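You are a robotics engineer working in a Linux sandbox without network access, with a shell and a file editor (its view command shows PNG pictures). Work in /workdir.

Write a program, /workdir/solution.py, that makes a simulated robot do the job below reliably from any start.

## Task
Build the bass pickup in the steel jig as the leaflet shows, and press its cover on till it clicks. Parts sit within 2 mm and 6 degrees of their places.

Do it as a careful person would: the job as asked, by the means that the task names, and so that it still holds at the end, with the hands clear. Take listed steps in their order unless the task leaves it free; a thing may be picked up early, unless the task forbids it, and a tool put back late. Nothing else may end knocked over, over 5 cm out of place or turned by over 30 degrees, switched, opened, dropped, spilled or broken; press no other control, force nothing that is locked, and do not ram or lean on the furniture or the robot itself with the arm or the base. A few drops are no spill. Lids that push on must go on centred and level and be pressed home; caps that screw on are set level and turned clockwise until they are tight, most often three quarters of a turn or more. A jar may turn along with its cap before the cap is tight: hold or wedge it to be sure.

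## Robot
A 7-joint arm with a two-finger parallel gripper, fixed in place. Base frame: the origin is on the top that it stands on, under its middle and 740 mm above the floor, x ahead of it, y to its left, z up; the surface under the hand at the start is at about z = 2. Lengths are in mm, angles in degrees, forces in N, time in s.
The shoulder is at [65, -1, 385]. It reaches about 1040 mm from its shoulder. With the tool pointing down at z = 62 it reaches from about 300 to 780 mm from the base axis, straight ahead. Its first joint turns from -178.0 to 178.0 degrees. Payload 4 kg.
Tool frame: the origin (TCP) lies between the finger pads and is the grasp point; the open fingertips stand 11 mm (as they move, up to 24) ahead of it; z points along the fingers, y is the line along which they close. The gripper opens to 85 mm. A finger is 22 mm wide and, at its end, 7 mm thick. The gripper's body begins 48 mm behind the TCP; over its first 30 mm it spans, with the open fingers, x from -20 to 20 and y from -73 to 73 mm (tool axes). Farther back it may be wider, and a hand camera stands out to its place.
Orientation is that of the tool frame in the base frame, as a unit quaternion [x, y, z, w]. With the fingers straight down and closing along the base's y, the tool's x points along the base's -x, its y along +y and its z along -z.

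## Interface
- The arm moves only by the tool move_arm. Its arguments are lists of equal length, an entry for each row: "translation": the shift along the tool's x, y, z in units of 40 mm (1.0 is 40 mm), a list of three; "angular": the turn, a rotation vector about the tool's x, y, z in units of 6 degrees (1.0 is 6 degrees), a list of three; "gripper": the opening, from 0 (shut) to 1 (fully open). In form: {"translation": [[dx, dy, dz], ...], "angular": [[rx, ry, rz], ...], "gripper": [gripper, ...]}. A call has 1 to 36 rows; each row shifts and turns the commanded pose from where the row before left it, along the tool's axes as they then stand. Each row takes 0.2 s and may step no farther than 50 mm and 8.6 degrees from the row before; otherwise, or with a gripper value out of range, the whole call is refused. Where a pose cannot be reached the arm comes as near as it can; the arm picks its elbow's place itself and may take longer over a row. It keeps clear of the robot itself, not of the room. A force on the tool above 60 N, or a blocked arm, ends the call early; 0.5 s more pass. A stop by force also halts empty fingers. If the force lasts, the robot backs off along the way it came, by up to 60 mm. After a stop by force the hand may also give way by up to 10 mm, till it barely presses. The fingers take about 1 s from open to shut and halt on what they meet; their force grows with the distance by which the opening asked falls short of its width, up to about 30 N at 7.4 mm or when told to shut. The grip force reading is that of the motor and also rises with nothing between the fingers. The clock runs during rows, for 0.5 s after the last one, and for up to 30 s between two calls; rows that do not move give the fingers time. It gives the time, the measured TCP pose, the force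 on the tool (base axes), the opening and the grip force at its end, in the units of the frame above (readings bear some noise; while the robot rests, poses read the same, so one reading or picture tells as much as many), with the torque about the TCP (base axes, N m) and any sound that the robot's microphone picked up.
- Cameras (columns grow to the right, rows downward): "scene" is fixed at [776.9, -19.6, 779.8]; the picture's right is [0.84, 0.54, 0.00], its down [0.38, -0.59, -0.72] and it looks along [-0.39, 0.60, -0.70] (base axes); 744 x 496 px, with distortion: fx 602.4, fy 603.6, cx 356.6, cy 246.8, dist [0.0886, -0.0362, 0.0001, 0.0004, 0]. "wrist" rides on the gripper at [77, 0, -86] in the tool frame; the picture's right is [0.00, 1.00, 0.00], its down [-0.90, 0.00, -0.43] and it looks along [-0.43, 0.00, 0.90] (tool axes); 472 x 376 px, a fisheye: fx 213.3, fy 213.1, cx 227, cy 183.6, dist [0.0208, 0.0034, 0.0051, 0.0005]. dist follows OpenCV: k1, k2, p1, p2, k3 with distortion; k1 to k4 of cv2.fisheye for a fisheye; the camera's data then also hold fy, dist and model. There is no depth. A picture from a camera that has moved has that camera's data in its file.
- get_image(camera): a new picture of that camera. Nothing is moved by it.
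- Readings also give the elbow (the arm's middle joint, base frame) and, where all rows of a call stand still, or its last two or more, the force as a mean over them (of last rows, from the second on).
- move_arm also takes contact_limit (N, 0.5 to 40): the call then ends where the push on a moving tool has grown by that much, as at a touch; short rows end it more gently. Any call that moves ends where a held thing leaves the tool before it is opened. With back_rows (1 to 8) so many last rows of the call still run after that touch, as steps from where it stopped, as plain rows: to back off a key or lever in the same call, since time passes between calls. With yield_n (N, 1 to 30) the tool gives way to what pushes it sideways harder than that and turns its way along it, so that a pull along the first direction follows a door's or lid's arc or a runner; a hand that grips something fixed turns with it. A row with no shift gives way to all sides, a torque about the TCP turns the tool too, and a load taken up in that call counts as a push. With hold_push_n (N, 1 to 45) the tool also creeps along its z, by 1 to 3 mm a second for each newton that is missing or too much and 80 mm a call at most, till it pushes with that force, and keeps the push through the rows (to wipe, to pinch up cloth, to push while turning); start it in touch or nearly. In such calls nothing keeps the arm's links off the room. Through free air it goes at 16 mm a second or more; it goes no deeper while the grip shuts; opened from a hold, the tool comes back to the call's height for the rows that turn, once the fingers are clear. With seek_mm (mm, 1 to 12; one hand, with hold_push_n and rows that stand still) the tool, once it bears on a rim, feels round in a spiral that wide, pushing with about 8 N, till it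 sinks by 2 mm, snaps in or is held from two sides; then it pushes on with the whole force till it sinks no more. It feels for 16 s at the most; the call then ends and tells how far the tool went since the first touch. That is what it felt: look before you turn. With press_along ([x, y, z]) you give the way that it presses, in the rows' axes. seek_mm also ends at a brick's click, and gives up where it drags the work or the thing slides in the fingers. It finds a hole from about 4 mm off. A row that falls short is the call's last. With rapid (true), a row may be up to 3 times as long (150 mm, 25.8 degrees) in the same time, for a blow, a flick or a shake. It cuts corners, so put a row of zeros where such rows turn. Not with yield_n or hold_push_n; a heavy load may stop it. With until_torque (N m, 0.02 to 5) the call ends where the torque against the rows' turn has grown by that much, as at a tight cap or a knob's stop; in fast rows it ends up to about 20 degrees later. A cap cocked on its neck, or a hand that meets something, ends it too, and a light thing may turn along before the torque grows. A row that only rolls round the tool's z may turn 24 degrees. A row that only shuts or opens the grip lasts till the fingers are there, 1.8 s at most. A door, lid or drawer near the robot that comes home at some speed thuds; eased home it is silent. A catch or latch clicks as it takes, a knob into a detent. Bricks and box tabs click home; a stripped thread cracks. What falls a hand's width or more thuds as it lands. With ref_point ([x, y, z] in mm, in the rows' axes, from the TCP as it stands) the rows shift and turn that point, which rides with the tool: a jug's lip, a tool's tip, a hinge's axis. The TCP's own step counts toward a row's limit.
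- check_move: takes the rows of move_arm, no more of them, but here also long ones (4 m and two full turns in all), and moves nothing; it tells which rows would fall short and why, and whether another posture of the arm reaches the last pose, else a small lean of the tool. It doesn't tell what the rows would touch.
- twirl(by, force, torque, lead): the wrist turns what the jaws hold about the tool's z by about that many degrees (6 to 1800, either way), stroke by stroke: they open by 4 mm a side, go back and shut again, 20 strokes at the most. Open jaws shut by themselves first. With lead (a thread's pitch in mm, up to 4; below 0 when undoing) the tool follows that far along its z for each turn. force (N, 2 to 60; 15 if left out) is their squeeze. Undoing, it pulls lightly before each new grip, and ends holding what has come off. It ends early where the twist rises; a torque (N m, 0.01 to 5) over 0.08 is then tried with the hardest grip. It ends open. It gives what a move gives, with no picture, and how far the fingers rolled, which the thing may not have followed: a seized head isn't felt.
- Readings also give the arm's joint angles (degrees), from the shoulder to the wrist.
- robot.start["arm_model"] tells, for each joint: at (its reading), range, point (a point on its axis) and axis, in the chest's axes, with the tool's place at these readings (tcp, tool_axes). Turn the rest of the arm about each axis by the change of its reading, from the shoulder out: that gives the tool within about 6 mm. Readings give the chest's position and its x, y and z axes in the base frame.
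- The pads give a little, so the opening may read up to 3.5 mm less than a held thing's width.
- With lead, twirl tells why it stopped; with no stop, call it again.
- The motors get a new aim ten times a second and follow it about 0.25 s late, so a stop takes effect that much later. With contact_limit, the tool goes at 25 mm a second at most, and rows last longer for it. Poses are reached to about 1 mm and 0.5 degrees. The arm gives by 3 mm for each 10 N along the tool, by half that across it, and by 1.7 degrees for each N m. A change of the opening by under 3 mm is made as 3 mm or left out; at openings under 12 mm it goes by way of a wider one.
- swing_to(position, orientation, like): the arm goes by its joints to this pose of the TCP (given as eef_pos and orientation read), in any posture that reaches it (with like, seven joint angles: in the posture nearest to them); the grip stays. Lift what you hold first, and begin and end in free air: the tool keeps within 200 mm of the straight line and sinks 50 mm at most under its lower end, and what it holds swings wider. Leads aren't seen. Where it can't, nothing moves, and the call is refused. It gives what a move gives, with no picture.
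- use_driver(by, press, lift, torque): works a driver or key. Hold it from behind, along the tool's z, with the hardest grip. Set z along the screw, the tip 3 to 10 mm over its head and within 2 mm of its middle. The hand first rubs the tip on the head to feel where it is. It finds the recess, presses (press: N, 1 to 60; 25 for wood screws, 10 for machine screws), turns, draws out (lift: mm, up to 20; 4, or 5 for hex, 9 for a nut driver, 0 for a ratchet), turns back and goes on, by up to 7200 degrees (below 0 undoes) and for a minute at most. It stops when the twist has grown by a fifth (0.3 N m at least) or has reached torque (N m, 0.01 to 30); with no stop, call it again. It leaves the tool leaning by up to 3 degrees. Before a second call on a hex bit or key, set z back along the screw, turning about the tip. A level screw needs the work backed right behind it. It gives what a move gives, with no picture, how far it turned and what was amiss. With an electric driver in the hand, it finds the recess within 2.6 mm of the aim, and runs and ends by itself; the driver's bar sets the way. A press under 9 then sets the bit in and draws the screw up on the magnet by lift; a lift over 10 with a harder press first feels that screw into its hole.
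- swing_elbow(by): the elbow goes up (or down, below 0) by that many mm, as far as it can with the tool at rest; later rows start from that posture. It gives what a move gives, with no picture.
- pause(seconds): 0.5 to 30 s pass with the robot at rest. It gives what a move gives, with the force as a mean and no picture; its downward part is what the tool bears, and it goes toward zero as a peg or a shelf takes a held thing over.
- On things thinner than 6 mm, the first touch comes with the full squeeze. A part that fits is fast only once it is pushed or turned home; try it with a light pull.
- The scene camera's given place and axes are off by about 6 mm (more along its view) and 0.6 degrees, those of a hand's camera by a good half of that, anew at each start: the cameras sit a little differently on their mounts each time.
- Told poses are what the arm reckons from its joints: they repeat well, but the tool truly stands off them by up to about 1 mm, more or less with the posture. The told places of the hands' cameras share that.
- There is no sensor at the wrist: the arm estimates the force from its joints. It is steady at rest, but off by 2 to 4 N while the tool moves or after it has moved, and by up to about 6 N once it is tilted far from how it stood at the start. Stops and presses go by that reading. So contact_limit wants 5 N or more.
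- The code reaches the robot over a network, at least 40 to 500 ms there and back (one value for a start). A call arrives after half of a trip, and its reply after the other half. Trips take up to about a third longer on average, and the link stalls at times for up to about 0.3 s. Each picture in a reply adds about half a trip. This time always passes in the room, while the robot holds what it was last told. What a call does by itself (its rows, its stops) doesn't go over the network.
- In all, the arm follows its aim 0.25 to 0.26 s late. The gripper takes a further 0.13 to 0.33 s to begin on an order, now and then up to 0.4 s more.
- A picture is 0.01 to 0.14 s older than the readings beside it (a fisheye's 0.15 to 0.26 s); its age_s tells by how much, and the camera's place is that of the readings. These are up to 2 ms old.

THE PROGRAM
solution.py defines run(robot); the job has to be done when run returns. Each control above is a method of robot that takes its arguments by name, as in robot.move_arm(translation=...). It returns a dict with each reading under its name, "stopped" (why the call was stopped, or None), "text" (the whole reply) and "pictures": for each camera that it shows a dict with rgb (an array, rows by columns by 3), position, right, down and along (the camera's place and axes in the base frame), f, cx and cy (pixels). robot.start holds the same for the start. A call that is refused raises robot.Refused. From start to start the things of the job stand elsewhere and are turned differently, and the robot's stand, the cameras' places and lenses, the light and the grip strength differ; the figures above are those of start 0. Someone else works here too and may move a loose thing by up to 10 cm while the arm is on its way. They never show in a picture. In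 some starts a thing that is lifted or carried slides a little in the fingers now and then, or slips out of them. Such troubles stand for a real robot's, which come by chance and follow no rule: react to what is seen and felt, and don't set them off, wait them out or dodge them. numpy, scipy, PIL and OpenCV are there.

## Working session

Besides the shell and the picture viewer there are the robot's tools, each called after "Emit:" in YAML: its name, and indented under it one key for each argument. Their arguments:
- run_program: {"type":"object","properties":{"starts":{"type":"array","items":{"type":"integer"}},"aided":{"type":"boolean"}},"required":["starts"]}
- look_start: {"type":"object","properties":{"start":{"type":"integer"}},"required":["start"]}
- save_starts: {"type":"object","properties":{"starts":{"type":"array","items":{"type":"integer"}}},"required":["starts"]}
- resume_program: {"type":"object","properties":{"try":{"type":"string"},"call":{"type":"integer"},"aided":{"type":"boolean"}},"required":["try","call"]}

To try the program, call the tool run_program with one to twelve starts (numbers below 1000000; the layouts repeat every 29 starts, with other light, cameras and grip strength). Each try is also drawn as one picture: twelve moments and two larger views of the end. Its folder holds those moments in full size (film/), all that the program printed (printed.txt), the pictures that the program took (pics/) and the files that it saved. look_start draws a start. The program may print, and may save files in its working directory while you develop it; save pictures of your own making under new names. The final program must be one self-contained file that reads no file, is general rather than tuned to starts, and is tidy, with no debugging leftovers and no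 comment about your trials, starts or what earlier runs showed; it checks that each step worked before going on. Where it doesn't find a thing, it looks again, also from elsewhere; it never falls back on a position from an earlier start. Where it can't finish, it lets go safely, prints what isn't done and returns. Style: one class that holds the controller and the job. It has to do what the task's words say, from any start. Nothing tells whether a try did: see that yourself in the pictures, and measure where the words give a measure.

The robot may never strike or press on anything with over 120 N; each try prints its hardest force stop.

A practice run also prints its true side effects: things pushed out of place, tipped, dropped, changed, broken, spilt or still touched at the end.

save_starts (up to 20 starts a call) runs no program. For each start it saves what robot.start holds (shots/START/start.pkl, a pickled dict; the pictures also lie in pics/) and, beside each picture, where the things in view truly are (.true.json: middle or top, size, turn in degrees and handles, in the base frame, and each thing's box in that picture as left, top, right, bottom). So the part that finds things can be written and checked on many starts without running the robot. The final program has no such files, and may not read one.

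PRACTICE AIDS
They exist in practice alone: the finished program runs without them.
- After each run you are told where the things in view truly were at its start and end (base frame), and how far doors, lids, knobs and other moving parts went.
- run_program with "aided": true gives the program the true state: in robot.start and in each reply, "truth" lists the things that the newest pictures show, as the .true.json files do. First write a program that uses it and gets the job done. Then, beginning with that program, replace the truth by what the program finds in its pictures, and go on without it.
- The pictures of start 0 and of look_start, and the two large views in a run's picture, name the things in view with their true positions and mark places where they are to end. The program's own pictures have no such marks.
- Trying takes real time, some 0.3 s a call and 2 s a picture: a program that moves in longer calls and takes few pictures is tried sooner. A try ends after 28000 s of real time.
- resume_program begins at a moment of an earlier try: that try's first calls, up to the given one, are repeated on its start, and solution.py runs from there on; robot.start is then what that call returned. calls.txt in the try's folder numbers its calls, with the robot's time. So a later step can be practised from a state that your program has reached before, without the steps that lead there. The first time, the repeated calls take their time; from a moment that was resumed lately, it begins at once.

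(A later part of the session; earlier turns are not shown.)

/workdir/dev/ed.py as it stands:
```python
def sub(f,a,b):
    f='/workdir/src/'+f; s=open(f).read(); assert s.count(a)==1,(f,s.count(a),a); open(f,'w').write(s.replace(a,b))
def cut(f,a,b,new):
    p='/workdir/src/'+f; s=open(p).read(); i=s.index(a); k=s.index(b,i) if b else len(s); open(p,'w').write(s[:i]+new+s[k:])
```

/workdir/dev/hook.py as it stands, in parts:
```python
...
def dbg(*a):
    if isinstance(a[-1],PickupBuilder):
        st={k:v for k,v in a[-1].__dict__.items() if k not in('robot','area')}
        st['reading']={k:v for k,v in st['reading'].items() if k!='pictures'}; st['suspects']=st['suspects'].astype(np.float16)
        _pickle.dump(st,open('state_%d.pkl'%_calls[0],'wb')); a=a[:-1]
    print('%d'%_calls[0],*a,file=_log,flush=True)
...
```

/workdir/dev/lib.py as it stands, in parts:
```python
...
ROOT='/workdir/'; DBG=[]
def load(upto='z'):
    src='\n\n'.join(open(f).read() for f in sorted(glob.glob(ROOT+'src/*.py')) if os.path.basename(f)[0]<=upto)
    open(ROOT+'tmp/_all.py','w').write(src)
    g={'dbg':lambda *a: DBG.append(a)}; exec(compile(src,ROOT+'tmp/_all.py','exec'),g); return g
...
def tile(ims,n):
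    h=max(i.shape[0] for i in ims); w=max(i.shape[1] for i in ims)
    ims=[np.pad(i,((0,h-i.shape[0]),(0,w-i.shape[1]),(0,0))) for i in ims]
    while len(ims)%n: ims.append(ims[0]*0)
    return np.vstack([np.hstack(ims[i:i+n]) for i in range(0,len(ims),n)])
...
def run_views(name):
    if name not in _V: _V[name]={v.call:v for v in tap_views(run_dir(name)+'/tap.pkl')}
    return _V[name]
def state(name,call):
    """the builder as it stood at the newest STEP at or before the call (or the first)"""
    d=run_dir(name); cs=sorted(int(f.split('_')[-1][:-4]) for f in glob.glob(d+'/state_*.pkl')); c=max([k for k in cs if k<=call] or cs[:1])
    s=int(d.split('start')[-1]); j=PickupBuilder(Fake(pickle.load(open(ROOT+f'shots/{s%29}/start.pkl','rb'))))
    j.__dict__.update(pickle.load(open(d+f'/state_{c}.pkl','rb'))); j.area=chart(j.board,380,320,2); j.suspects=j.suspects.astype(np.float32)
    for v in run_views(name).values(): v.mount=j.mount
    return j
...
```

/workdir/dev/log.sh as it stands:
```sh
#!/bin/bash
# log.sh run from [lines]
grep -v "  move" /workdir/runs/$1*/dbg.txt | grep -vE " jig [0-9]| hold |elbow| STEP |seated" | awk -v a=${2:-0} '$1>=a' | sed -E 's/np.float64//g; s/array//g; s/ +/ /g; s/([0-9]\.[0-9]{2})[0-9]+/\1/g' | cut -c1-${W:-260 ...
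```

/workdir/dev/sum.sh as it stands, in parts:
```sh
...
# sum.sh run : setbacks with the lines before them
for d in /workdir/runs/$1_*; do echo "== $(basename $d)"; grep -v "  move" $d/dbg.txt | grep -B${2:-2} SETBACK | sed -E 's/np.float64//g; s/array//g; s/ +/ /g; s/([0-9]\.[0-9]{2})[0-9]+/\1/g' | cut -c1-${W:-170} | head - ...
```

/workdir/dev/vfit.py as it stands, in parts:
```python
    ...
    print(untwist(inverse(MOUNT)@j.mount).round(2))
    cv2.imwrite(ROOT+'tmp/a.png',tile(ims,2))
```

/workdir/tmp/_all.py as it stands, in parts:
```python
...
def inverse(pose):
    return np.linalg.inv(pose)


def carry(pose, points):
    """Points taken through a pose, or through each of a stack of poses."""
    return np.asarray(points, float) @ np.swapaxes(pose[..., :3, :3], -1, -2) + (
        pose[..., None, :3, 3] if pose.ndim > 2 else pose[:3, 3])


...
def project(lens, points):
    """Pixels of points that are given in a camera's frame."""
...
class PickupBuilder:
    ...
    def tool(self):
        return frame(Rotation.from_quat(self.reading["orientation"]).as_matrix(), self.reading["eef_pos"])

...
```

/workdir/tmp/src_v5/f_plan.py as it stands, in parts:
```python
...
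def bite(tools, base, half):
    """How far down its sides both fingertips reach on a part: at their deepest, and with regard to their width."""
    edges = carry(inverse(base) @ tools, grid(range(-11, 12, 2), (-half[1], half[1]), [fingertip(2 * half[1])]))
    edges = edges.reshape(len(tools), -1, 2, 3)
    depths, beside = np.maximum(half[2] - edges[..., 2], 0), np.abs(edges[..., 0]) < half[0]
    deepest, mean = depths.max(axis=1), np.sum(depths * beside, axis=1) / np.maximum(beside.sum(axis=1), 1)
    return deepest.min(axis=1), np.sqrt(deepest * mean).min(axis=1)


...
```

Emit:
run_program:
  starts: [33,35,38,41,45,48,51,54]
  aided: true

```text
start 33: the program ran to its end; ended at 646 s after 304 calls; force stops 0; side effects: none; picture: runs/028_start33/film.png
truly, at the start (base frame, mm): pickup jig middle [529.0, 472.0, 23.0], turned -24.0 degrees; bar magnet middle [345.0, 265.0, 21.0], turned 90.0 degrees; base plate middle [362.0, 470.0, 23.0], turned 176.0 degrees; wound coil middle [526.0, 635.0, 17.0], turned 14.0 degrees; wound coil middle [410.0, 659.0, 17.0], turned -168.0 degrees; pole piece middle [284.0, 182.0, 12.0], turned 5.0 degrees; pole piece middle [499.0, 357.0, 20.0], turned 167.0 degrees; pole piece middle [543.0, 215.0, 12.0], turned -71.0 degrees; pole piece middle [447.0, 378.0, 20.0], turned 135.0 degrees; pole piece middle [403.0, 296.0, 20.0], turned -101.0 degrees; pole piece middle [531.0, 350.0, 20.0], turned -135.0 degrees; pole piece middle [434.0, 286.0, 20.0], turned 105.0 degrees; pole piece middle [315.0, 565.0, 20.0], turned 122.0 degrees; bass pickup cover middle [296.0, 623.0, 18.0], turned -163.0 degrees; blue job board middle [415.0, 430.0, 10.0], turned 90.0 degrees; leaflet middle [-14.0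, 521.0, 133.0], turned 72.0 degrees
truly, at the end (base frame, mm): pickup jig middle [530.0, 473.0, 23.0], turned -24.0 degrees; base plate middle [529.0, 473.0, 34.0], turned 156.0 degrees; pole piece middle [500.0, 475.0, 38.0], turned -109.0 degrees; pole piece middle [534.0, 459.0, 38.0], turned -176.0 degrees; pole piece middle [560.0, 471.0, 38.0], turned -72.0 degrees; pole piece middle [552.0, 452.0, 38.0], turned 137.0 degrees; pole piece middle [543.0, 479.0, 38.0], turned -145.0 degrees; pole piece middle [526.0, 487.0, 38.0], turned 171.0 degrees; pole piece middle [508.0, 494.0, 38.0], turned 49.0 degrees; pole piece middle [517.0, 467.0, 38.0], turned 125.0 degrees; bass pickup cover middle [529.0, 473.0, 38.0], turned 156.0 degrees; blue job board middle [415.0, 430.0, 10.0], turned 90.0 degrees; fret oil bottle middle [549.0, 130.0, 43.0], turned 90.0 degrees; polish bottle middle [480.0, 130.0, 52.0], turned 90.0 degrees; maple caddy middle [415.0, 808.0, 13.0], turned 90.0 degrees; wax jar middle [549.0, 55.0, 25.0], turned 90.0 degrees
Setback: stopped in row 6: the held thing left the tool; the commanded pose is now the measured one.
Setback: injected slip.
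The pickup is built and its cover has clicked.

start 35: the program ran to its end; ended at 608 s after 356 calls; force stops 0; side effects: none; picture: runs/028_start35/film.png
truly, at the start (base frame, mm): pickup jig middle [395.0, 480.0, 23.0], turned 90.0 degrees; bar magnet middle [295.0, 315.0, 21.0], turned 90.0 degrees; base plate middle [421.0, 274.0, 22.0], turned -89.0 degrees; wound coil middle [476.0, 592.0, 17.0], turned -166.0 degrees; wound coil middle [406.0, 667.0, 17.0], turned -142.0 degrees; pole piece middle [386.0, 353.0, 20.0], turned 2.0 degrees; pole piece middle [226.0, 396.0, 12.0], turned -146.0 degrees; pole piece middle [255.0, 257.0, 20.0], turned -163.0 degrees; pole piece middle [461.0, 466.0, 20.0], turned 112.0 degrees; pole piece middle [227.0, 482.0, 12.0], turned 106.0 degrees; pole piece middle [361.0, 361.0, 20.0], turned -143.0 degrees; pole piece middle [503.0, 439.0, 12.0], turned 119.0 degrees; pole piece middle [297.0, 382.0, 20.0], turned 4.0 degrees; bass pickup cover middle [279.0, 639.0, 18.0], turned -178.0 degrees; blue job board middle [365.0, 480.0, 10.0], turned 90.0 degrees; leaflet middle [-103.0, 575.0, 133.0], turned 78.0 degrees
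truly, at the end (base frame, mm): pickup jig middle [395.0, 480.0, 23.0], turned 90.0 degrees; base plate middle [396.0, 481.0, 34.0], turned -90.0 degrees; pole piece middle [385.0, 510.0, 38.0], turned 13.0 degrees; pole piece middle [406.0, 472.0, 38.0], turned -111.0 degrees; pole piece middle [385.0, 453.0, 38.0], turned -179.0 degrees; pole piece middle [406.0, 509.0, 38.0], turned 144.0 degrees; pole piece middle [406.0, 453.0, 38.0], turned 86.0 degrees; pole piece middle [407.0, 491.0, 38.0], turned -69.0 degrees; pole piece middle [385.0, 491.0, 38.0], turned 133.0 degrees; pole piece middle [385.0, 472.0, 38.0], turned 14.0 degrees; bass pickup cover middle [396.0, 481.0, 38.0], turned -90.0 degrees; blue job board middle [365.0, 480.0, 10.0], turned 90.0 degrees; polish bottle middle [430.0, 180.0, 52.0], turned 90.0 degrees; fret oil bottle middle [499.0, 180.0, 43.0], turned 90.0 degrees; pick tin middle [422.0, 105.0, 30.0], turned 90.0 degrees; orange duster middle [280.0, 118.0, 22.0], its own corners [[231.0, 86.0, 1.0], [205.0, 158.0, 3.0], [325.0, 88.0, 31.0], [345.0, 45.0, 1.0]], 20% lying open
Setback: injected slip.
Setback: injected slip.
Setback: injected slip.
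Setback: injected slip.
The pickup is built and its cover has clicked.

start 38: the program ran to its end; ended at 474 s after 269 calls; force stops 0; side effects: none; picture: runs/028_start38/film.png
truly, at the start (base frame, mm): pickup jig middle [345.0, 480.0, 23.0], turned 90.0 degrees; bar magnet middle [245.0, 315.0, 21.0], turned 90.0 degrees; base plate middle [206.0, 507.0, 22.0], turned 48.0 degrees; wound coil middle [429.0, 700.0, 17.0], turned -66.0 degrees; wound coil middle [449.0, 597.0, 14.0], turned 56.0 degrees; pole piece middle [327.0, 358.0, 20.0], turned -123.0 degrees; pole piece middle [385.0, 230.0, 12.0], turned 160.0 degrees; pole piece middle [394.0, 375.0, 20.0], turned -169.0 degrees; pole piece middle [330.0, 580.0, 20.0], turned -76.0 degrees; pole piece middle [306.0, 312.0, 20.0], turned 173.0 degrees; pole piece middle [207.0, 377.0, 20.0], turned 137.0 degrees; pole piece middle [216.0, 232.0, 12.0], turned 103.0 degrees; pole piece middle [245.0, 629.0, 20.0], turned 80.0 degrees; bass pickup cover middle [182.0, 670.0, 16.0], turned -121.0 degrees; leaflet middle [-54.0, 520.0, 133.0], turned 91.0 degrees; blue job board middle [315.0, 480.0, 10.0], turned 90.0 degrees
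truly, at the end (base frame, mm): pickup jig middle [345.0, 480.0, 23.0], turned 90.0 degrees; base plate middle [346.0, 480.0, 34.0], turned 90.0 degrees; pole piece middle [335.0, 472.0, 38.0], turned -75.0 degrees; pole piece middle [335.0, 490.0, 38.0], turned 131.0 degrees; pole piece middle [335.0, 452.0, 38.0], turned 155.0 degrees; pole piece middle [336.0, 509.0, 38.0], turned -71.0 degrees; pole piece middle [357.0, 510.0, 38.0], turned -139.0 degrees; pole piece middle [357.0, 471.0, 38.0], turned 165.0 degrees; pole piece middle [357.0, 452.0, 38.0], turned 93.0 degrees; pole piece middle [357.0, 491.0, 38.0], turned 107.0 degrees; bass pickup cover middle [346.0, 480.0, 38.0], turned -91.0 degrees; blue job board middle [315.0, 480.0, 10.0], turned 90.0 degrees; polish bottle middle [380.0, 180.0, 52.0], turned 90.0 degrees; fret oil bottle middle [449.0, 180.0, 43.0], turned 90.0 degrees; pick tin middle [372.0, 105.0, 30.0], turned 90.0 degrees; leaflet middle [-54.0, 520.0, 133.0], turned 91.0 degrees
Setback: injected slip.
The pickup is built and its cover has clicked.

start 41: the program ran to its end; ended at 1609 s after 686 calls; force stops 0; side effects: none; picture: runs/028_start41/film.png
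truly, at the start (base frame, mm): pickup jig middle [421.0, 519.0, 23.0], turned 90.0 degrees; bar magnet middle [345.0, 365.0, 21.0], turned 90.0 degrees; base plate middle [292.0, 523.0, 18.0], turned -29.0 degrees; wound coil middle [311.0, 618.0, 17.0], turned -2.0 degrees; wound coil middle [490.0, 674.0, 17.0], turned -169.0 degrees; pole piece middle [525.0, 599.0, 20.0], turned -171.0 degrees; pole piece middle [504.0, 271.0, 12.0], turned -92.0 degrees; pole piece middle [559.0, 284.0, 12.0], turned -123.0 degrees; pole piece middle [554.0, 541.0, 12.0], turned 170.0 degrees; pole piece middle [447.0, 288.0, 12.0], turned -110.0 degrees; pole piece middle [283.0, 408.0, 12.0], turned 41.0 degrees; pole piece middle [397.0, 385.0, 20.0], turned 25.0 degrees; pole piece middle [527.0, 479.0, 20.0], turned -141.0 degrees; bass pickup cover middle [288.0, 718.0, 17.0], turned 37.0 degrees; leaflet middle [-11.0, 627.0, 133.0], turned 79.0 degrees
truly, at the end (base frame, mm): pickup jig middle [421.0, 519.0, 23.0], turned 90.0 degrees; base plate middle [421.0, 519.0, 34.0], turned -90.0 degrees; wound coil middle [410.0, 519.0, 37.0], turned 90.0 degrees; wound coil middle [432.0, 520.0, 37.0], turned -91.0 degrees; pole piece middle [433.0, 548.0, 38.0], turned -95.0 degrees; pole piece middle [432.0, 510.0, 38.0], turned -141.0 degrees; pole piece middle [432.0, 491.0, 38.0], turned 33.0 degrees; pole piece middle [432.0, 529.0, 38.0], turned 68.0 degrees; bass pickup cover middle [398.0, 521.0, 41.0], turned 85.0 degrees; blue job board middle [415.0, 530.0, 10.0], turned 90.0 degrees; polish bottle middle [480.0, 230.0, 52.0], turned 90.0 degrees; fret oil bottle middle [549.0, 230.0, 43.0], turned 90.0 degrees; pick tin middle [472.0, 155.0, 30.0], turned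 90.0 degrees; orange duster middle [330.0, 168.0, 22.0], its own corners [[281.0, 136.0, 1.0], [255.0, 208.0, 3.0], [375.0, 138.0, 31.0], [395.0, 95.0, 1.0]], 20% lying open; wax jar middle [549.0, 155.0, 25.0], turned 90.0 degrees
Setback: injected slip.
A cover lies amiss and has to be taken up again.
Setback: injected slip.
Setback: no cover was found.
Setback: no cover was found.
Setback: no cover was found.
Setback: no cover was found.
Setback: no cover was found.
Setback: no cover was found.
Setback: no cover was found.
Setback: no cover was found.
Setback: no cover was found.
Setback: no cover was found.
Setback: no cover was found.
Setback: no cover was found.
Setback: no cover was found.
Setback: no cover was found.
Setback: no cover was found.
Not fitted: 1 x cover.

start 45: the program ran to its end; ended at 1134 s after 670 calls; force stops 0; side effects: none; picture: runs/028_start45/film.png
truly, at the start (base frame, mm): pickup jig middle [412.0, 559.0, 23.0], turned -52.0 degrees; bar magnet middle [245.0, 415.0, 21.0], turned 90.0 degrees; base plate middle [288.0, 543.0, 16.0], turned -89.0 degrees; wound coil middle [376.0, 681.0, 17.0], turned 20.0 degrees; wound coil middle [194.0, 575.0, 16.0], turned 50.0 degrees; pole piece middle [227.0, 329.0, 12.0], turned 138.0 degrees; pole piece middle [179.0, 479.0, 12.0], turned -100.0 degrees; pole piece middle [431.0, 747.0, 20.0], turned 73.0 degrees; pole piece middle [177.0, 393.0, 12.0], turned -45.0 degrees; pole piece middle [176.0, 664.0, 12.0], turned -93.0 degrees; pole piece middle [389.0, 321.0, 12.0], turned 3.0 degrees; pole piece middle [325.0, 449.0, 20.0], turned -86.0 degrees; pole piece middle [449.0, 421.0, 12.0], turned -136.0 degrees; bass pickup cover middle [290.0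, 760.0, 18.0], turned -159.0 degrees; leaflet middle [-88.0, 654.0, 133.0], turned 89.0 degrees
truly, at the end (base frame, mm): pickup jig middle [412.0, 559.0, 23.0], turned -52.0 degrees; bar magnet middle [412.0, 560.0, 25.0], turned 128.0 degrees; base plate middle [412.0, 560.0, 34.0], turned -52.0 degrees; wound coil middle [421.0, 567.0, 37.0], turned 127.0 degrees; wound coil middle [404.0, 554.0, 37.0], turned 128.0 degrees; pole piece middle [410.0, 546.0, 38.0], turned -154.0 degrees; pole piece middle [422.0, 531.0, 38.0], turned -114.0 degrees; pole piece middle [403.0, 589.0, 38.0], turned 98.0 degrees; pole piece middle [427.0, 559.0, 38.0], turned -148.0 degrees; pole piece middle [438.0, 544.0, 38.0], turned -113.0 degrees; pole piece middle [398.0, 561.0, 38.0], turned -6.0 degrees; pole piece middle [415.0, 574.0, 38.0], turned -17.0 degrees; pole piece middle [444.0, 473.0, 7.0], turned -94.0 degrees; bass pickup cover middle [290.0, 760.0, 18.0], turned -159.0 degrees; blue job board middle [315.0, 580.0, 10.0], turned 90.0 degrees; polish bottle middle [380.0, 280.0, 52.0], turned 90.0 degrees
Setback: stopped in row 5: the held thing left the tool; the commanded pose is now the measured one.
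Setback: the pole is not where it was.
Setback: injected slip.
A pole lies amiss and has to be taken up again.
Setback: the fingers missed the pole.
Setback: there is no room to grasp the pole.
Setback: there is no room to grasp the pole.
Setback: there is no room to grasp the pole.
Setback: there is no room to grasp the pole.
A pole lies amiss and has to be taken up again.
Setback: there is no room to grasp the pole.
Setback: there is no room to grasp the pole.
Setback: there is no room to grasp the pole.
Setback: there is no room to grasp the pole.
Setback: there is no room to grasp the pole.
Setback: there is no room to grasp the pole.
Setback: there is no room to grasp the pole.
A pole lies amiss and has to be taken up again.
Setback: there is no room to grasp the pole.
A pole lies amiss and has to be taken up again.
Setback: there is no room to grasp the pole.
Not fitted: 1 x pole, 1 x cover.

start 48: the program ran to its end; ended at 657 s after 374 calls; force stops 0; side effects: none; picture: runs/028_start48/film.png
truly, at the start (base frame, mm): pickup jig middle [469.0, 502.0, 23.0], turned -171.0 degrees; bar magnet middle [295.0, 365.0, 21.0], turned 90.0 degrees; base plate middle [226.0, 468.0, 12.0], turned -91.0 degrees; wound coil middle [495.0, 700.0, 14.0], turned 67.0 degrees; wound coil middle [335.0, 641.0, 17.0], turned 126.0 degrees; pole piece middle [433.0, 276.0, 12.0], turned -98.0 degrees; pole piece middle [340.0, 393.0, 20.0], turned 92.0 degrees; pole piece middle [461.0, 605.0, 20.0], turned -177.0 degrees; pole piece middle [308.0, 488.0, 20.0], turned 80.0 degrees; pole piece middle [423.0, 323.0, 20.0], turned 10.0 degrees; pole piece middle [349.0, 495.0, 20.0], turned -98.0 degrees; pole piece middle [500.0, 295.0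, 12.0], turned -92.0 degrees; pole piece middle [249.0, 624.0, 20.0], turned -8.0 degrees; bass pickup cover middle [227.0, 685.0, 16.0], turned 8.0 degrees; leaflet middle [-96.0, 604.0, 133.0], turned 108.0 degrees
truly, at the end (base frame, mm): pickup jig middle [469.0, 502.0, 23.0], turned -170.0 degrees; base plate middle [470.0, 503.0, 34.0], turned -171.0 degrees; pole piece middle [463.0, 491.0, 38.0], turned -74.0 degrees; pole piece middle [460.0, 512.0, 38.0], turned 54.0 degrees; pole piece middle [497.0, 518.0, 38.0], turned 172.0 degrees; pole piece middle [440.0, 509.0, 38.0], turned 22.0 degrees; pole piece middle [444.0, 487.0, 38.0], turned -8.0 degrees; pole piece middle [482.0, 494.0, 38.0], turned -133.0 degrees; pole piece middle [478.0, 515.0, 38.0], turned -126.0 degrees; pole piece middle [500.0, 497.0, 38.0], turned 10.0 degrees; bass pickup cover middle [470.0, 503.0, 38.0], turned 9.0 degrees; blue job board middle [365.0, 530.0, 10.0], turned 90.0 degrees; polish bottle middle [430.0, 230.0, 52.0], turned 90.0 degrees; fret oil bottle middle [499.0, 230.0, 43.0], turned 90.0 degrees; wax jar middle [499.0, 155.0, 25.0], turned 90.0 degrees; orange duster middle [280.0, 168.0, 22.0], its own corners [[231.0, 136.0, 1.0], [205.0, 208.0, 3.0], [325.0, 138.0, 31.0], [345.0, 95.0, 1.0]], 20% lying open
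Setback: stopped in row 7: the held thing left the tool; the commanded pose is now the measured one.
Setback: injected slip.
Setback: injected slip.
A cover lies amiss and has to be taken up again.
Setback: injected slip.
The pickup is built and its cover has clicked.

start 51: the program ran to its end; ended at 634 s after 366 calls; force stops 0; side effects: none; picture: runs/028_start51/film.png
truly, at the start (base frame, mm): pickup jig middle [422.0, 573.0, 23.0], turned -2.0 degrees; bar magnet middle [295.0, 365.0, 21.0], turned 90.0 degrees; base plate middle [234.0, 460.0, 15.0], turned -3.0 degrees; wound coil middle [487.0, 672.0, 16.0], turned -46.0 degrees; wound coil middle [378.0, 730.0, 17.0], turned -61.0 degrees; pole piece middle [338.0, 425.0, 20.0], turned -124.0 degrees; pole piece middle [298.0, 279.0, 12.0], turned 107.0 degrees; pole piece middle [331.0, 725.0, 20.0], turned 174.0 degrees; pole piece middle [359.0, 634.0, 20.0], turned -43.0 degrees; pole piece middle [478.0, 400.0, 20.0], turned 128.0 degrees; pole piece middle [477.0, 501.0, 20.0], turned 126.0 degrees; pole piece middle [350.0, 275.0, 12.0], turned -86.0 degrees; pole piece middle [313.0, 651.0, 20.0], turned -52.0 degrees; bass pickup cover middle [273.0, 578.0, 18.0], turned 11.0 degrees; blue job board middle [365.0, 530.0, 10.0], turned 90.0 degrees; polish bottle middle [430.0, 230.0, 52.0], turned 90.0 degrees
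truly, at the end (base frame, mm): pickup jig middle [423.0, 574.0, 23.0], turned -2.0 degrees; base plate middle [422.0, 574.0, 34.0], turned -2.0 degrees; pole piece middle [432.0, 563.0, 38.0], turned -130.0 degrees; pole piece middle [414.0, 585.0, 38.0], turned 31.0 degrees; pole piece middle [452.0, 584.0, 38.0], turned 166.0 degrees; pole piece middle [413.0, 564.0, 38.0], turned -75.0 degrees; pole piece middle [451.0, 562.0, 38.0], turned 161.0 degrees; pole piece middle [395.0, 586.0, 38.0], turned 74.0 degrees; pole piece middle [394.0, 564.0, 38.0], turned -81.0 degrees; pole piece middle [433.0, 584.0, 38.0], turned -132.0 degrees; bass pickup cover middle [422.0, 574.0, 38.0], turned -3.0 degrees; blue job board middle [365.0, 530.0, 10.0], turned 90.0 degrees; polish bottle middle [430.0, 230.0, 52.0], turned 90.0 degrees; maple caddy middle [365.0, 908.0, 13.0], turned 90.0 degrees; fret oil bottle middle [499.0, 230.0, 43.0], turned 90.0 degrees
Setback: injected slip.
Setback: injected slip.
A cover lies amiss and has to be taken up again.
Setback: injected slip.
A cover lies amiss and has to be taken up again.
The pickup is built and its cover has clicked.

start 54: the program ran to its end; ended at 610 s after 352 calls; force stops 0; side effects: none; picture: runs/028_start54/film.png
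truly, at the start (base frame, mm): pickup jig middle [366.0, 553.0, 23.0], turned -124.0 degrees; bar magnet middle [245.0, 365.0, 21.0], turned 90.0 degrees; base plate middle [196.0, 560.0, 19.0], turned -40.0 degrees; wound coil middle [400.0, 695.0, 17.0], turned 90.0 degrees; wound coil middle [334.0, 748.0, 17.0], turned 93.0 degrees; pole piece middle [341.0, 444.0, 20.0], turned -95.0 degrees; pole piece middle [198.0, 439.0, 20.0], turned -15.0 degrees; pole piece middle [283.0, 346.0, 20.0], turned -114.0 degrees; pole piece middle [429.0, 413.0, 20.0], turned 178.0 degrees; pole piece middle [397.0, 445.0, 20.0], turned -170.0 degrees; pole piece middle [388.0, 272.0, 12.0], turned -4.0 degrees; pole piece middle [198.0, 410.0, 20.0], turned 84.0 degrees; pole piece middle [371.0, 407.0, 20.0], turned 124.0 degrees; bass pickup cover middle [246.0, 716.0, 18.0], turned 93.0 degrees; wax jar middle [449.0, 155.0, 25.0], turned 90.0 degrees; fret oil bottle middle [449.0, 230.0, 43.0], turned 90.0 degrees
truly, at the end (base frame, mm): pickup jig middle [366.0, 553.0, 23.0], turned -124.0 degrees; base plate middle [367.0, 554.0, 34.0], turned -124.0 degrees; pole piece middle [363.0, 568.0, 38.0], turned -101.0 degrees; pole piece middle [342.0, 537.0, 38.0], turned -19.0 degrees; pole piece middle [374.0, 584.0, 38.0], turned -101.0 degrees; pole piece middle [353.0, 552.0, 38.0], turned -169.0 degrees; pole piece middle [381.0, 556.0, 38.0], turned -177.0 degrees; pole piece middle [360.0, 524.0, 38.0], turned -10.0 degrees; pole piece middle [371.0, 540.0, 38.0], turned 65.0 degrees; pole piece middle [392.0, 571.0, 38.0], turned -149.0 degrees; bass pickup cover middle [367.0, 554.0, 38.0], turned 56.0 degrees; blue job board middle [315.0, 530.0, 10.0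], turned 90.0 degrees; polish bottle middle [380.0, 230.0, 52.0], turned 90.0 degrees; fret oil bottle middle [449.0, 230.0, 43.0], turned 90.0 degrees; maple caddy middle [315.0, 908.0, 13.0], turned 90.0 degrees; leaflet middle [-49.0, 540.0, 133.0], turned 90.0 degrees
Setback: injected slip.
Setback: injected slip.
A pole lies amiss and has to be taken up again.
Setback: injected slip.
Setback: injected slip.
The pickup is built and its cover has clicked.
```

```bash
cd /workdir; c=$(grep -m1 "INJECTED cover" runs/028_start41/dbg.txt | cut -d' ' -f1); W=210 dev/log.sh 028_start41 $c 16; echo; c=$(grep -m1 "INJECTED" runs/028_start45/dbg.txt | cut -d' ' -f1); W=210 dev/log.sh 028_start45 $c 22
```

```text
222 INJECTED cover [25.7 16.74 54.72]
222 SETBACK injected slip
241 survey 
250 on jig cover [18. 24. 26.] t32 s0.86 m0.41; cover [ 0. 1. 22.] t0 s0.25 m0.20; cover [-0. 2. 23.] t9 s0.30 m0.18; cover [44. 5. 28.] t8 s0.22 m0.08; cover [-27. 4. 35.] t3 s0.21 m0.08;
253 sighted cover 0.85 [-0.25 -0.41 0.19 -0.07 -0.33 0.02]
253 grasp [ 0. -0. -19. 0. 0. -180.] 61.6 2
261 INJECTED cover [ 3.85 4.27 56.35]
261 SETBACK injected slip
280 survey cover 80,791,12 t40 0.11;
290 on jig cover [ 1. 5. 31.] t12 s0.34 m0.21; cover [ 0. -0. 24.] t2 s0.21 m0.17; cover [ 1. 20. 38.] t9 s0.23 m0.11; cover [-37. -2. 30.] t8 s0.20 m0.08; cover [42. -2. 34.] t2 s0.21 m0.08;
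290 SETBACK no cover was found
309 survey 
318 on jig cover [ 0. -0. 24.] t2 s0.22 m0.18; cover [-0. -0. 38.] t8 s0.27 m0.16; cover [ 1. 21. 38.] t12 s0.24 m0.12; cover [42. -3. 34.] t11 s0.21 m0.08; cover [-34. -2. 46.] t20 s0.18 m0.07;
318 SETBACK no cover was found
337 survey 
346 on jig cover [ 0. 0. 24.] t1 s0.21 m0.17; cover [-0. -0. 38.] t6 s0.25 m0.15; cover [ 1. 21. 38.] t13 s0.26 m0.12; cover [42. -2. 35.] t3 s0.21 m0.08; cover [-34. -2. 46.] t21 s0.19 m0.08;

212 INJECTED pole [-90.21 40.12 41.39]
212 SETBACK injected slip
231 survey cover 289,760,18 t0 0.77; pole 324,449,19 t1 0.51; pole 225,329,10 t1 0.48; pole 387,320,11 t1 0.47; pole 431,747,18 t4 0.43; lying pole 453,469,5 t0 0.34;
240 on jig lying pole [-95. 24. -10.] t0 s0.45 m0.35; pole [-37. -16. 38.] t3 s0.34 m0.21; pole [-88. 21. -5.] t2 s0.34 m0.20; pole [-18. 16. 37.] t4 s0.32 m0.16; pole [-4. 18. 37.] t5 s0.30 m0.13;
243 sighted lying pole 0.47 [ 0.93 -0.71 -0.03 0.02 -0.26 6.55]
243 grasp [ -0. -11.9 -24.09 -23.51 -23.51 -87.75] 26.0 110
248 SETBACK the fingers missed the pole
267 survey cover 289,760,18 t0 0.74; pole 226,328,11 t2 0.57; pole 324,449,18 t1 0.54; pole 387,320,10 t2 0.42; pole 430,747,19 t3 0.38; lying pole 444,471,6 t0 0.18;
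276 on jig lying pole [-88. 29. -10.] t0 s0.44 m0.25; pole [-84. 24. -5.] t2 s0.35 m0.21; pole [-18. 15. 37.] t1 s0.35 m0.16; pole [-37. -15. 43.] t2 s0.25 m0.15; pole [-38. 16. 37.] t2 s0.24 m0.14;
279 sighted pole 0.57 [-0.51 0.48 -0.07 0.55 0.72 -0. ]
279 grasp [ 1.09 1.89 -28.12 7.85 -13.6 59.64] 22.5 17
287 seat pole drop 9.1 gap 7.2 [ 0.21 -0.21 7.19 -0.03 0.02 0.15]
290 felt -0.6 0.0
293 sighted pole 0.65 [-0.57 0.04 -0.07 0.65 2.02 0. ]
293 grasp [ 0. 0. -26.1 -0. -0. 45. ] 22.5 9
301 seat pole drop 9.0 gap 7.3 [-0.69 -0.2 7.31 0.05 0.02 0.15]
304 felt -0.4 0.2
307 sighted pole 0.5 [-0. 0.24 -0.04 0.11 0.74 -0. ]
307 grasp [ -0. 0.71 -26.96 3.93 -3.93 89.94] 22.5 16
315 seat pole drop 8.5 gap 6.8 [-0.85 -0.01 6.8 -0.05 -0.2 -0.07]
318 felt -0.5 0.1
321 sighted pole 0.58 [-0.37 -0.67 0.53 -0.68 1.21 0.02]
```

```bash
cd /workdir/dev; cat > v_tmp.py <<'E'
from lib import *
def patch(name,calls,P,r=50,z=3):
    j=state(name,calls[0]); V=run_views(name); ims=[]
    for c in calls:
        v=V[min(V,key=lambda k:abs(k-c))]
        x,y=project(v.lens,carry(inverse(v.tool@v.mount),np.array(P,float)[None]))[0].astype(int)
        im=np.pad(v.lens['rgb'],((300,300),(300,300),(0,0)))[y+300-r:y+300+r,x+300-r:x+300+r,::-1]
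        im=cv2.resize(np.ascontiguousarray(im),(390,390),interpolation=cv2.INTER_CUBIC); cv2.putText(im,str(v.call),(5,20),0,.6,(0,255,255),2); ims.append(im)
    return ims,j,V
a,j,V=patch('028_start41',[284,287,290],(410,520,35),90); print([ (t['centre'],t['tilt']) for t in V[290].truth if 'cover' in t['name']])
b,j,V=patch('028_start45',[237,243,273],(448,470,7),45); print([ (c,t['centre'],t['tilt'],t['yaw']) for c in(243,273) for t in V[c].truth if 'pole' in t['name'] and t['tilt']>20]); print(carry(inverse(j.board),[444,473,7]))
cv2.imwrite(ROOT+'tmp/a.png',tile(a+b,3))
E
python v_tmp.py; cp v_tmp.py vpatch.py
```

```text
[([398.0, 521.0, 41.0], 29)]
[(243, [452.0, 471.0, 7.0], 90, -91.0), (273, [444.0, 473.0, 7.0], 90, -94.0)]
[-107.17082363 -129.90772633    1.84289816]
```

View /workdir/tmp/a.png

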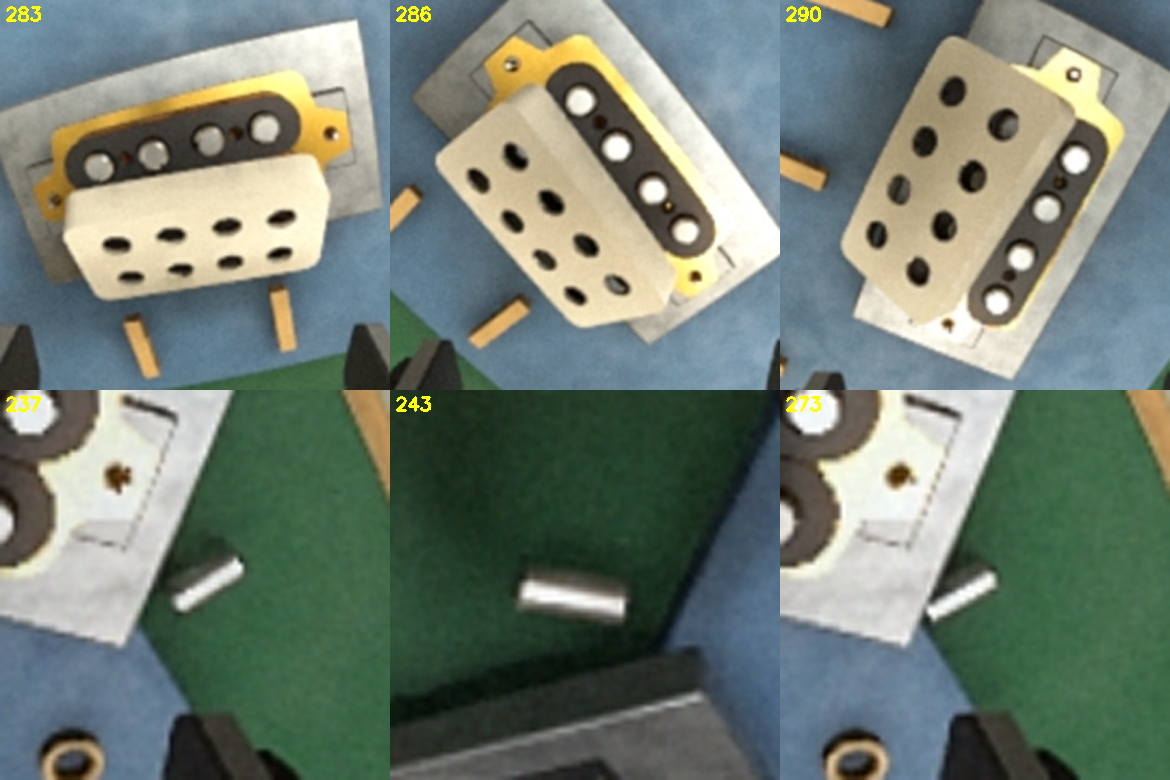

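```bash
cd /workdir; awk '$1>=243 && $1<=249' runs/028_start45/dbg.txt | sed -E 's/np.float64//g; s/array//g; s/ +/ /g; s/([0-9]\.[0-9]{2})[0-9]+/\1/g' | cut -c1-220; cat dev/tcov.py dev/tg.py
```

```text
243 sighted lying pole 0.47 [ 0.93 -0.71 -0.03 0.02 -0.26 6.55]
243 grasp [ -0. -11.9 -24.09 -23.51 -23.51 -87.75] 26.0 110
244 move 3 [454.3 458.84 46.05] [ 0.58 0.24 -0.39 -0.28 -0.02 -0.16] [ 36 62 3 84 -56 39 -59] 433.1 26.4 [-0.7, -0.6, 1.4] 
245 move 7 [454.23 458.81 29.55] [-0.66 -0.17 -0.02 -0.15 -0.09 -0.04] [ 36 64 2 83 -57 38 -57] 435.1 26.4 [0.5, 1.1, 1.7] 
246 move 1 [454.22 458.99 29.66] [-0.78 -1.08 -1.68 -0.01 -0.13 -0.05] [ 36 64 2 83 -57 38 -57] 436.5 0.0 [1.1, 0.0, 2.9] 
247 move 1 [454.54 459.05 30.21] [ 0.44 0.18 0.57 -0.01 -0.09 -0.03] [ 36 64 2 83 -57 38 -57] 438.8 26.0 [-0.9, -0.3, -0.1] 
248 move 6 [454.69 459.07 70. ] [ 1.25 -0.48 -0.04 0.15 -0.04 -0.07] [ 37 60 4 84 -55 40 -60] 440.6 26.0 [1.0, -1.2, -1.6] 
248 SETBACK the fingers missed the pole
249 move 5 [454.93 458.81 99.82] [ 1.02 0.24 0.01 0.1 -0.03 -0.05] [ 37 56 5 85 -53 43 -63] 442.1 26.0 [0.9, -0.1, -1.2] 
from tg import *
j=state('022_start119',217); p=j.loose[0]; j.suspects=j.suspects*0
for kind in ('cover','coil'):
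  if kind=='coil': j.built=j.built[:3]
  for r in (760,790,820,850):
    for ang in (30,60,75,90):
      out=[]
      for tl in (0,8):
        b=62; c=np.array([60+r*np.cos(np.radians(b)),r*np.sin(np.radians(b)),2+SHAPES[kind].half[2]+tl/2])
        pose=frame(place=c)@turn('z',b)@turn('y',tl)@turn('z',ang)
        q=SimpleNamespace(kind=kind,look=kind,pose=pose,merit=1); j.loose=[q]
        out.append(show(j,q,j.plan_grasp(q)))
      print(r,ang,' | '.join(out))
from lib import *
np.set_printoptions(precision=0,suppress=True,linewidth=200)
def show(j,p,g):
    if g is None: return 'NONE'
    base,half,_,sw=min(grip_frames(p),key=lambda f: 1-abs(f[0][:3,1]@g.tool[:3,1])+(0 if f[3] else abs(2*f[1][1]-g.width)))
    t=inverse(base)@g.tool
    b=bite(g.tool[None],base,half)
    seat=j.plan_seating(p.kind,g.hold,g.width,j.heights(p))[0] if p.look in STEPS else -1
    return '%s c%.0f seat%.0f lean%.0f/%.0f roll%.0f along%.0f bite%.1f/%.1f w%.0f/%.0f sw%d'%(p.look,g.cost,seat,np.degrees(np.arccos(-g.tool[2,2])),np.degrees(np.arcsin(t[2,0])),np.degrees(np.arcsin(t[2,1])),t[0,3]+20*t[0,2],b[0][0],b[1][0],g.width,g.opening,sw)
if __name__=='__main__':
    j=state(sys.argv[1],int(sys.argv[2]))
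    for p in j.loose:
        if p.kind==sys.argv[3]: print(p.pose[:3,3],round(tilt(p.pose)),show(j,p,j.plan_grasp(p)))
```

```bash
cd /workdir; cat > dev/slips.py <<'E'
import glob,re,sys
n=0
for d in sorted(glob.glob('/workdir/runs/0*/dbg.txt')):
    name=d.split('/')[-2]
    if name<(sys.argv[1] if len(sys.argv)>1 else '013'): continue
    L=open(d).read().splitlines(); n+=1
    for i,l in enumerate(L):
        if 'SETBACK' in l and ('left the tool' in l or 'slipped' in l):
            g=max([k for k in range(i) if ' grasp' in L[k]] or [0]); s=[k for k in range(g) if 'sighted' in L[k]]
            kind=re.search(r'sighted (\D+)',L[s[-1]])[1] if s else '?'
            nxt=[x for x in L[i:i+40] if ' on jig' in x or 'survey' in x]
            print(name[:3]+name[9:],kind.strip(),int(l.split()[0])-int(L[g].split()[0]),(re.search(r'row (\d+)',l) or [0,''])[1],end='; ')
print(n)
E
python dev/slips.py
```

```text
01330 cover 6 1; 01330 cover 5 5; 01330 cover 6 1; 01330 cover 5 5; 01669 magnet 4 5; 01679 coil 95 6; 01771 magnet 5 7; 01779 coil 7 1; 01961 plate 5 1; 01961 coil 4 5; 02092 lying pole 5 9; 02196 coil 5 10; 025129 pole 5 11; 025136 magnet 5 10; 025141 pole 5 4; 025144 plate 5 1; 026118 plate 5 15; 026133 plate 5 8; 026133 lying pole 4 5; 026142 plate 4 5; 027133 lying pole 5 4; 02833 pole 5 6; 02845 plate 4 5; 02848 pole 5 7; 76
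```

```bash
cd /workdir/dev; cat > e_tmp.py <<'E'
from ed import *
sub('f_plan.py','''    depths, beside = np.maximum(half[2] - edges[..., 2], 0), np.abs(edges[..., 0]) < half[0]
    deepest, mean = depths.max(axis=1), np.sum(depths * beside, axis=1) / np.maximum(beside.sum(axis=1), 1)
''','''    beside = np.abs(edges[..., 0]) < half[0] + 1
    depths = np.maximum(half[2] - edges[..., 2], 0) * beside
    deepest, mean = depths.max(axis=1), depths.sum(axis=1) / np.maximum(beside.sum(axis=1), 1)
''')
E
cat tplan.py; (time python tplan.py) > /tmp/plan_before.txt 2>&1 & python tdrop.py | cut -c1-170; wait; tail -12 /tmp/plan_before.txt | cut -c1-200
```

```text
from tg import *
SEQ=['magnet','plate','coil','pole','cover']; done=set()
for s,vs in surveys(list(map(int,sys.argv[1:]))):
    if s%29 in done: continue
    done.add(s%29)
    j=offline(s,vs); print(s)
    for kind in SEQ:
        for p in [p for p in j.loose if p.kind==kind]:
            g=j.plan_grasp(p)
            if g is None or g.cost>30: print('    ',p.pose[:3,3],round(tilt(p.pose)),show(j,p,g))
            j.built.append((kind,j.empty_seats(kind)[0])); j.loose=[q for q in j.loose if q is not p]
90 116  0.74 0.29
90 135  0.74 0.70 0.29
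90 154  0.76 0.75 0.30 MISS [-63. -25.  11.] 90
90 173  0.75 0.74 0.27 MISS [-63. -25.  11.] 90 MISS [ 63. -31.  11.] 90
90 192  0.72 0.72 0.35 0.29 MISS [-63. -25.  11.] 90 MISS [ 63. -31.  11.] 90
91 116  MISS [-34.  -7.  32.] 49
91 135  0.65 MISS [-34.  -7.  32.] 50
91 154  0.65 0.41 MISS [-34.  -7.  32.] 50
91 173  0.74 0.41 MISS [-34.  -7.  33.] 50 MISS [ -2. -15.  33.] 91
91 192  0.64 0.41 0.28 MISS [-34.  -7.  32.] 50 MISS [ -1. -17.  32.] 90
92 118  0.77 0.35
92 137  0.73 0.51 0.34
92 156  0.76 0.56 0.33 MISS [39.  7. 37.] 0
92 175  0.77 0.55 0.44 0.34 MISS [36. 13. 32.] 90
92 194  0.76 0.60 0.39 0.37 MISS [36. 13. 32.] 90 MISS [13. -1. 37.] 0
93 142  0.63 0.43
93 161  0.67 0.61 0.51 MISS [-20.  19.  32.] 90
93 180  0.60 0.54 0.41 MISS [-20.  19.  32.] 90
93 199  0.70 0.63 0.61 0.45 MISS [-28.  -7.  32.] 28 MISS [-20.  19.  31.] 90
93 218  0.69 0.58 0.52 MISS [-55.  29.  16.] 0 MISS [-28.  -7.  32.] 28 MISS [-20.  19.  32.] 90
54 0 23
Still running in the background as job /tmp/bash_jobs.1000/f11824d54550 (pid 9682).
```

```bash
cd /workdir/dev; cat > v_tmp.py <<'E'
from lib import *
S=pickle.load(open(ROOT+'tmp/drops.pkl','rb')); ims=[]
for k in (4,9,14,19):
    name,call,d,vs=S[k]
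    for v in vs:
        x,y=project(v.lens,carry(inverse(v.tool@v.mount),d['jig'][:3,3][None]+[0,0,15]))[0].astype(int); r=100
        im=np.pad(v.lens['rgb'],((300,300),(300,300),(0,0)))[y+300-r:y+300+r,x+300-r:x+300+r,::-1]
        ims.append(cv2.resize(np.ascontiguousarray(im),(400,400),interpolation=cv2.INTER_CUBIC))
cv2.imwrite(ROOT+'tmp/a.png',tile(ims,3))
E
python v_tmp.py
```

```text
(no output)
```

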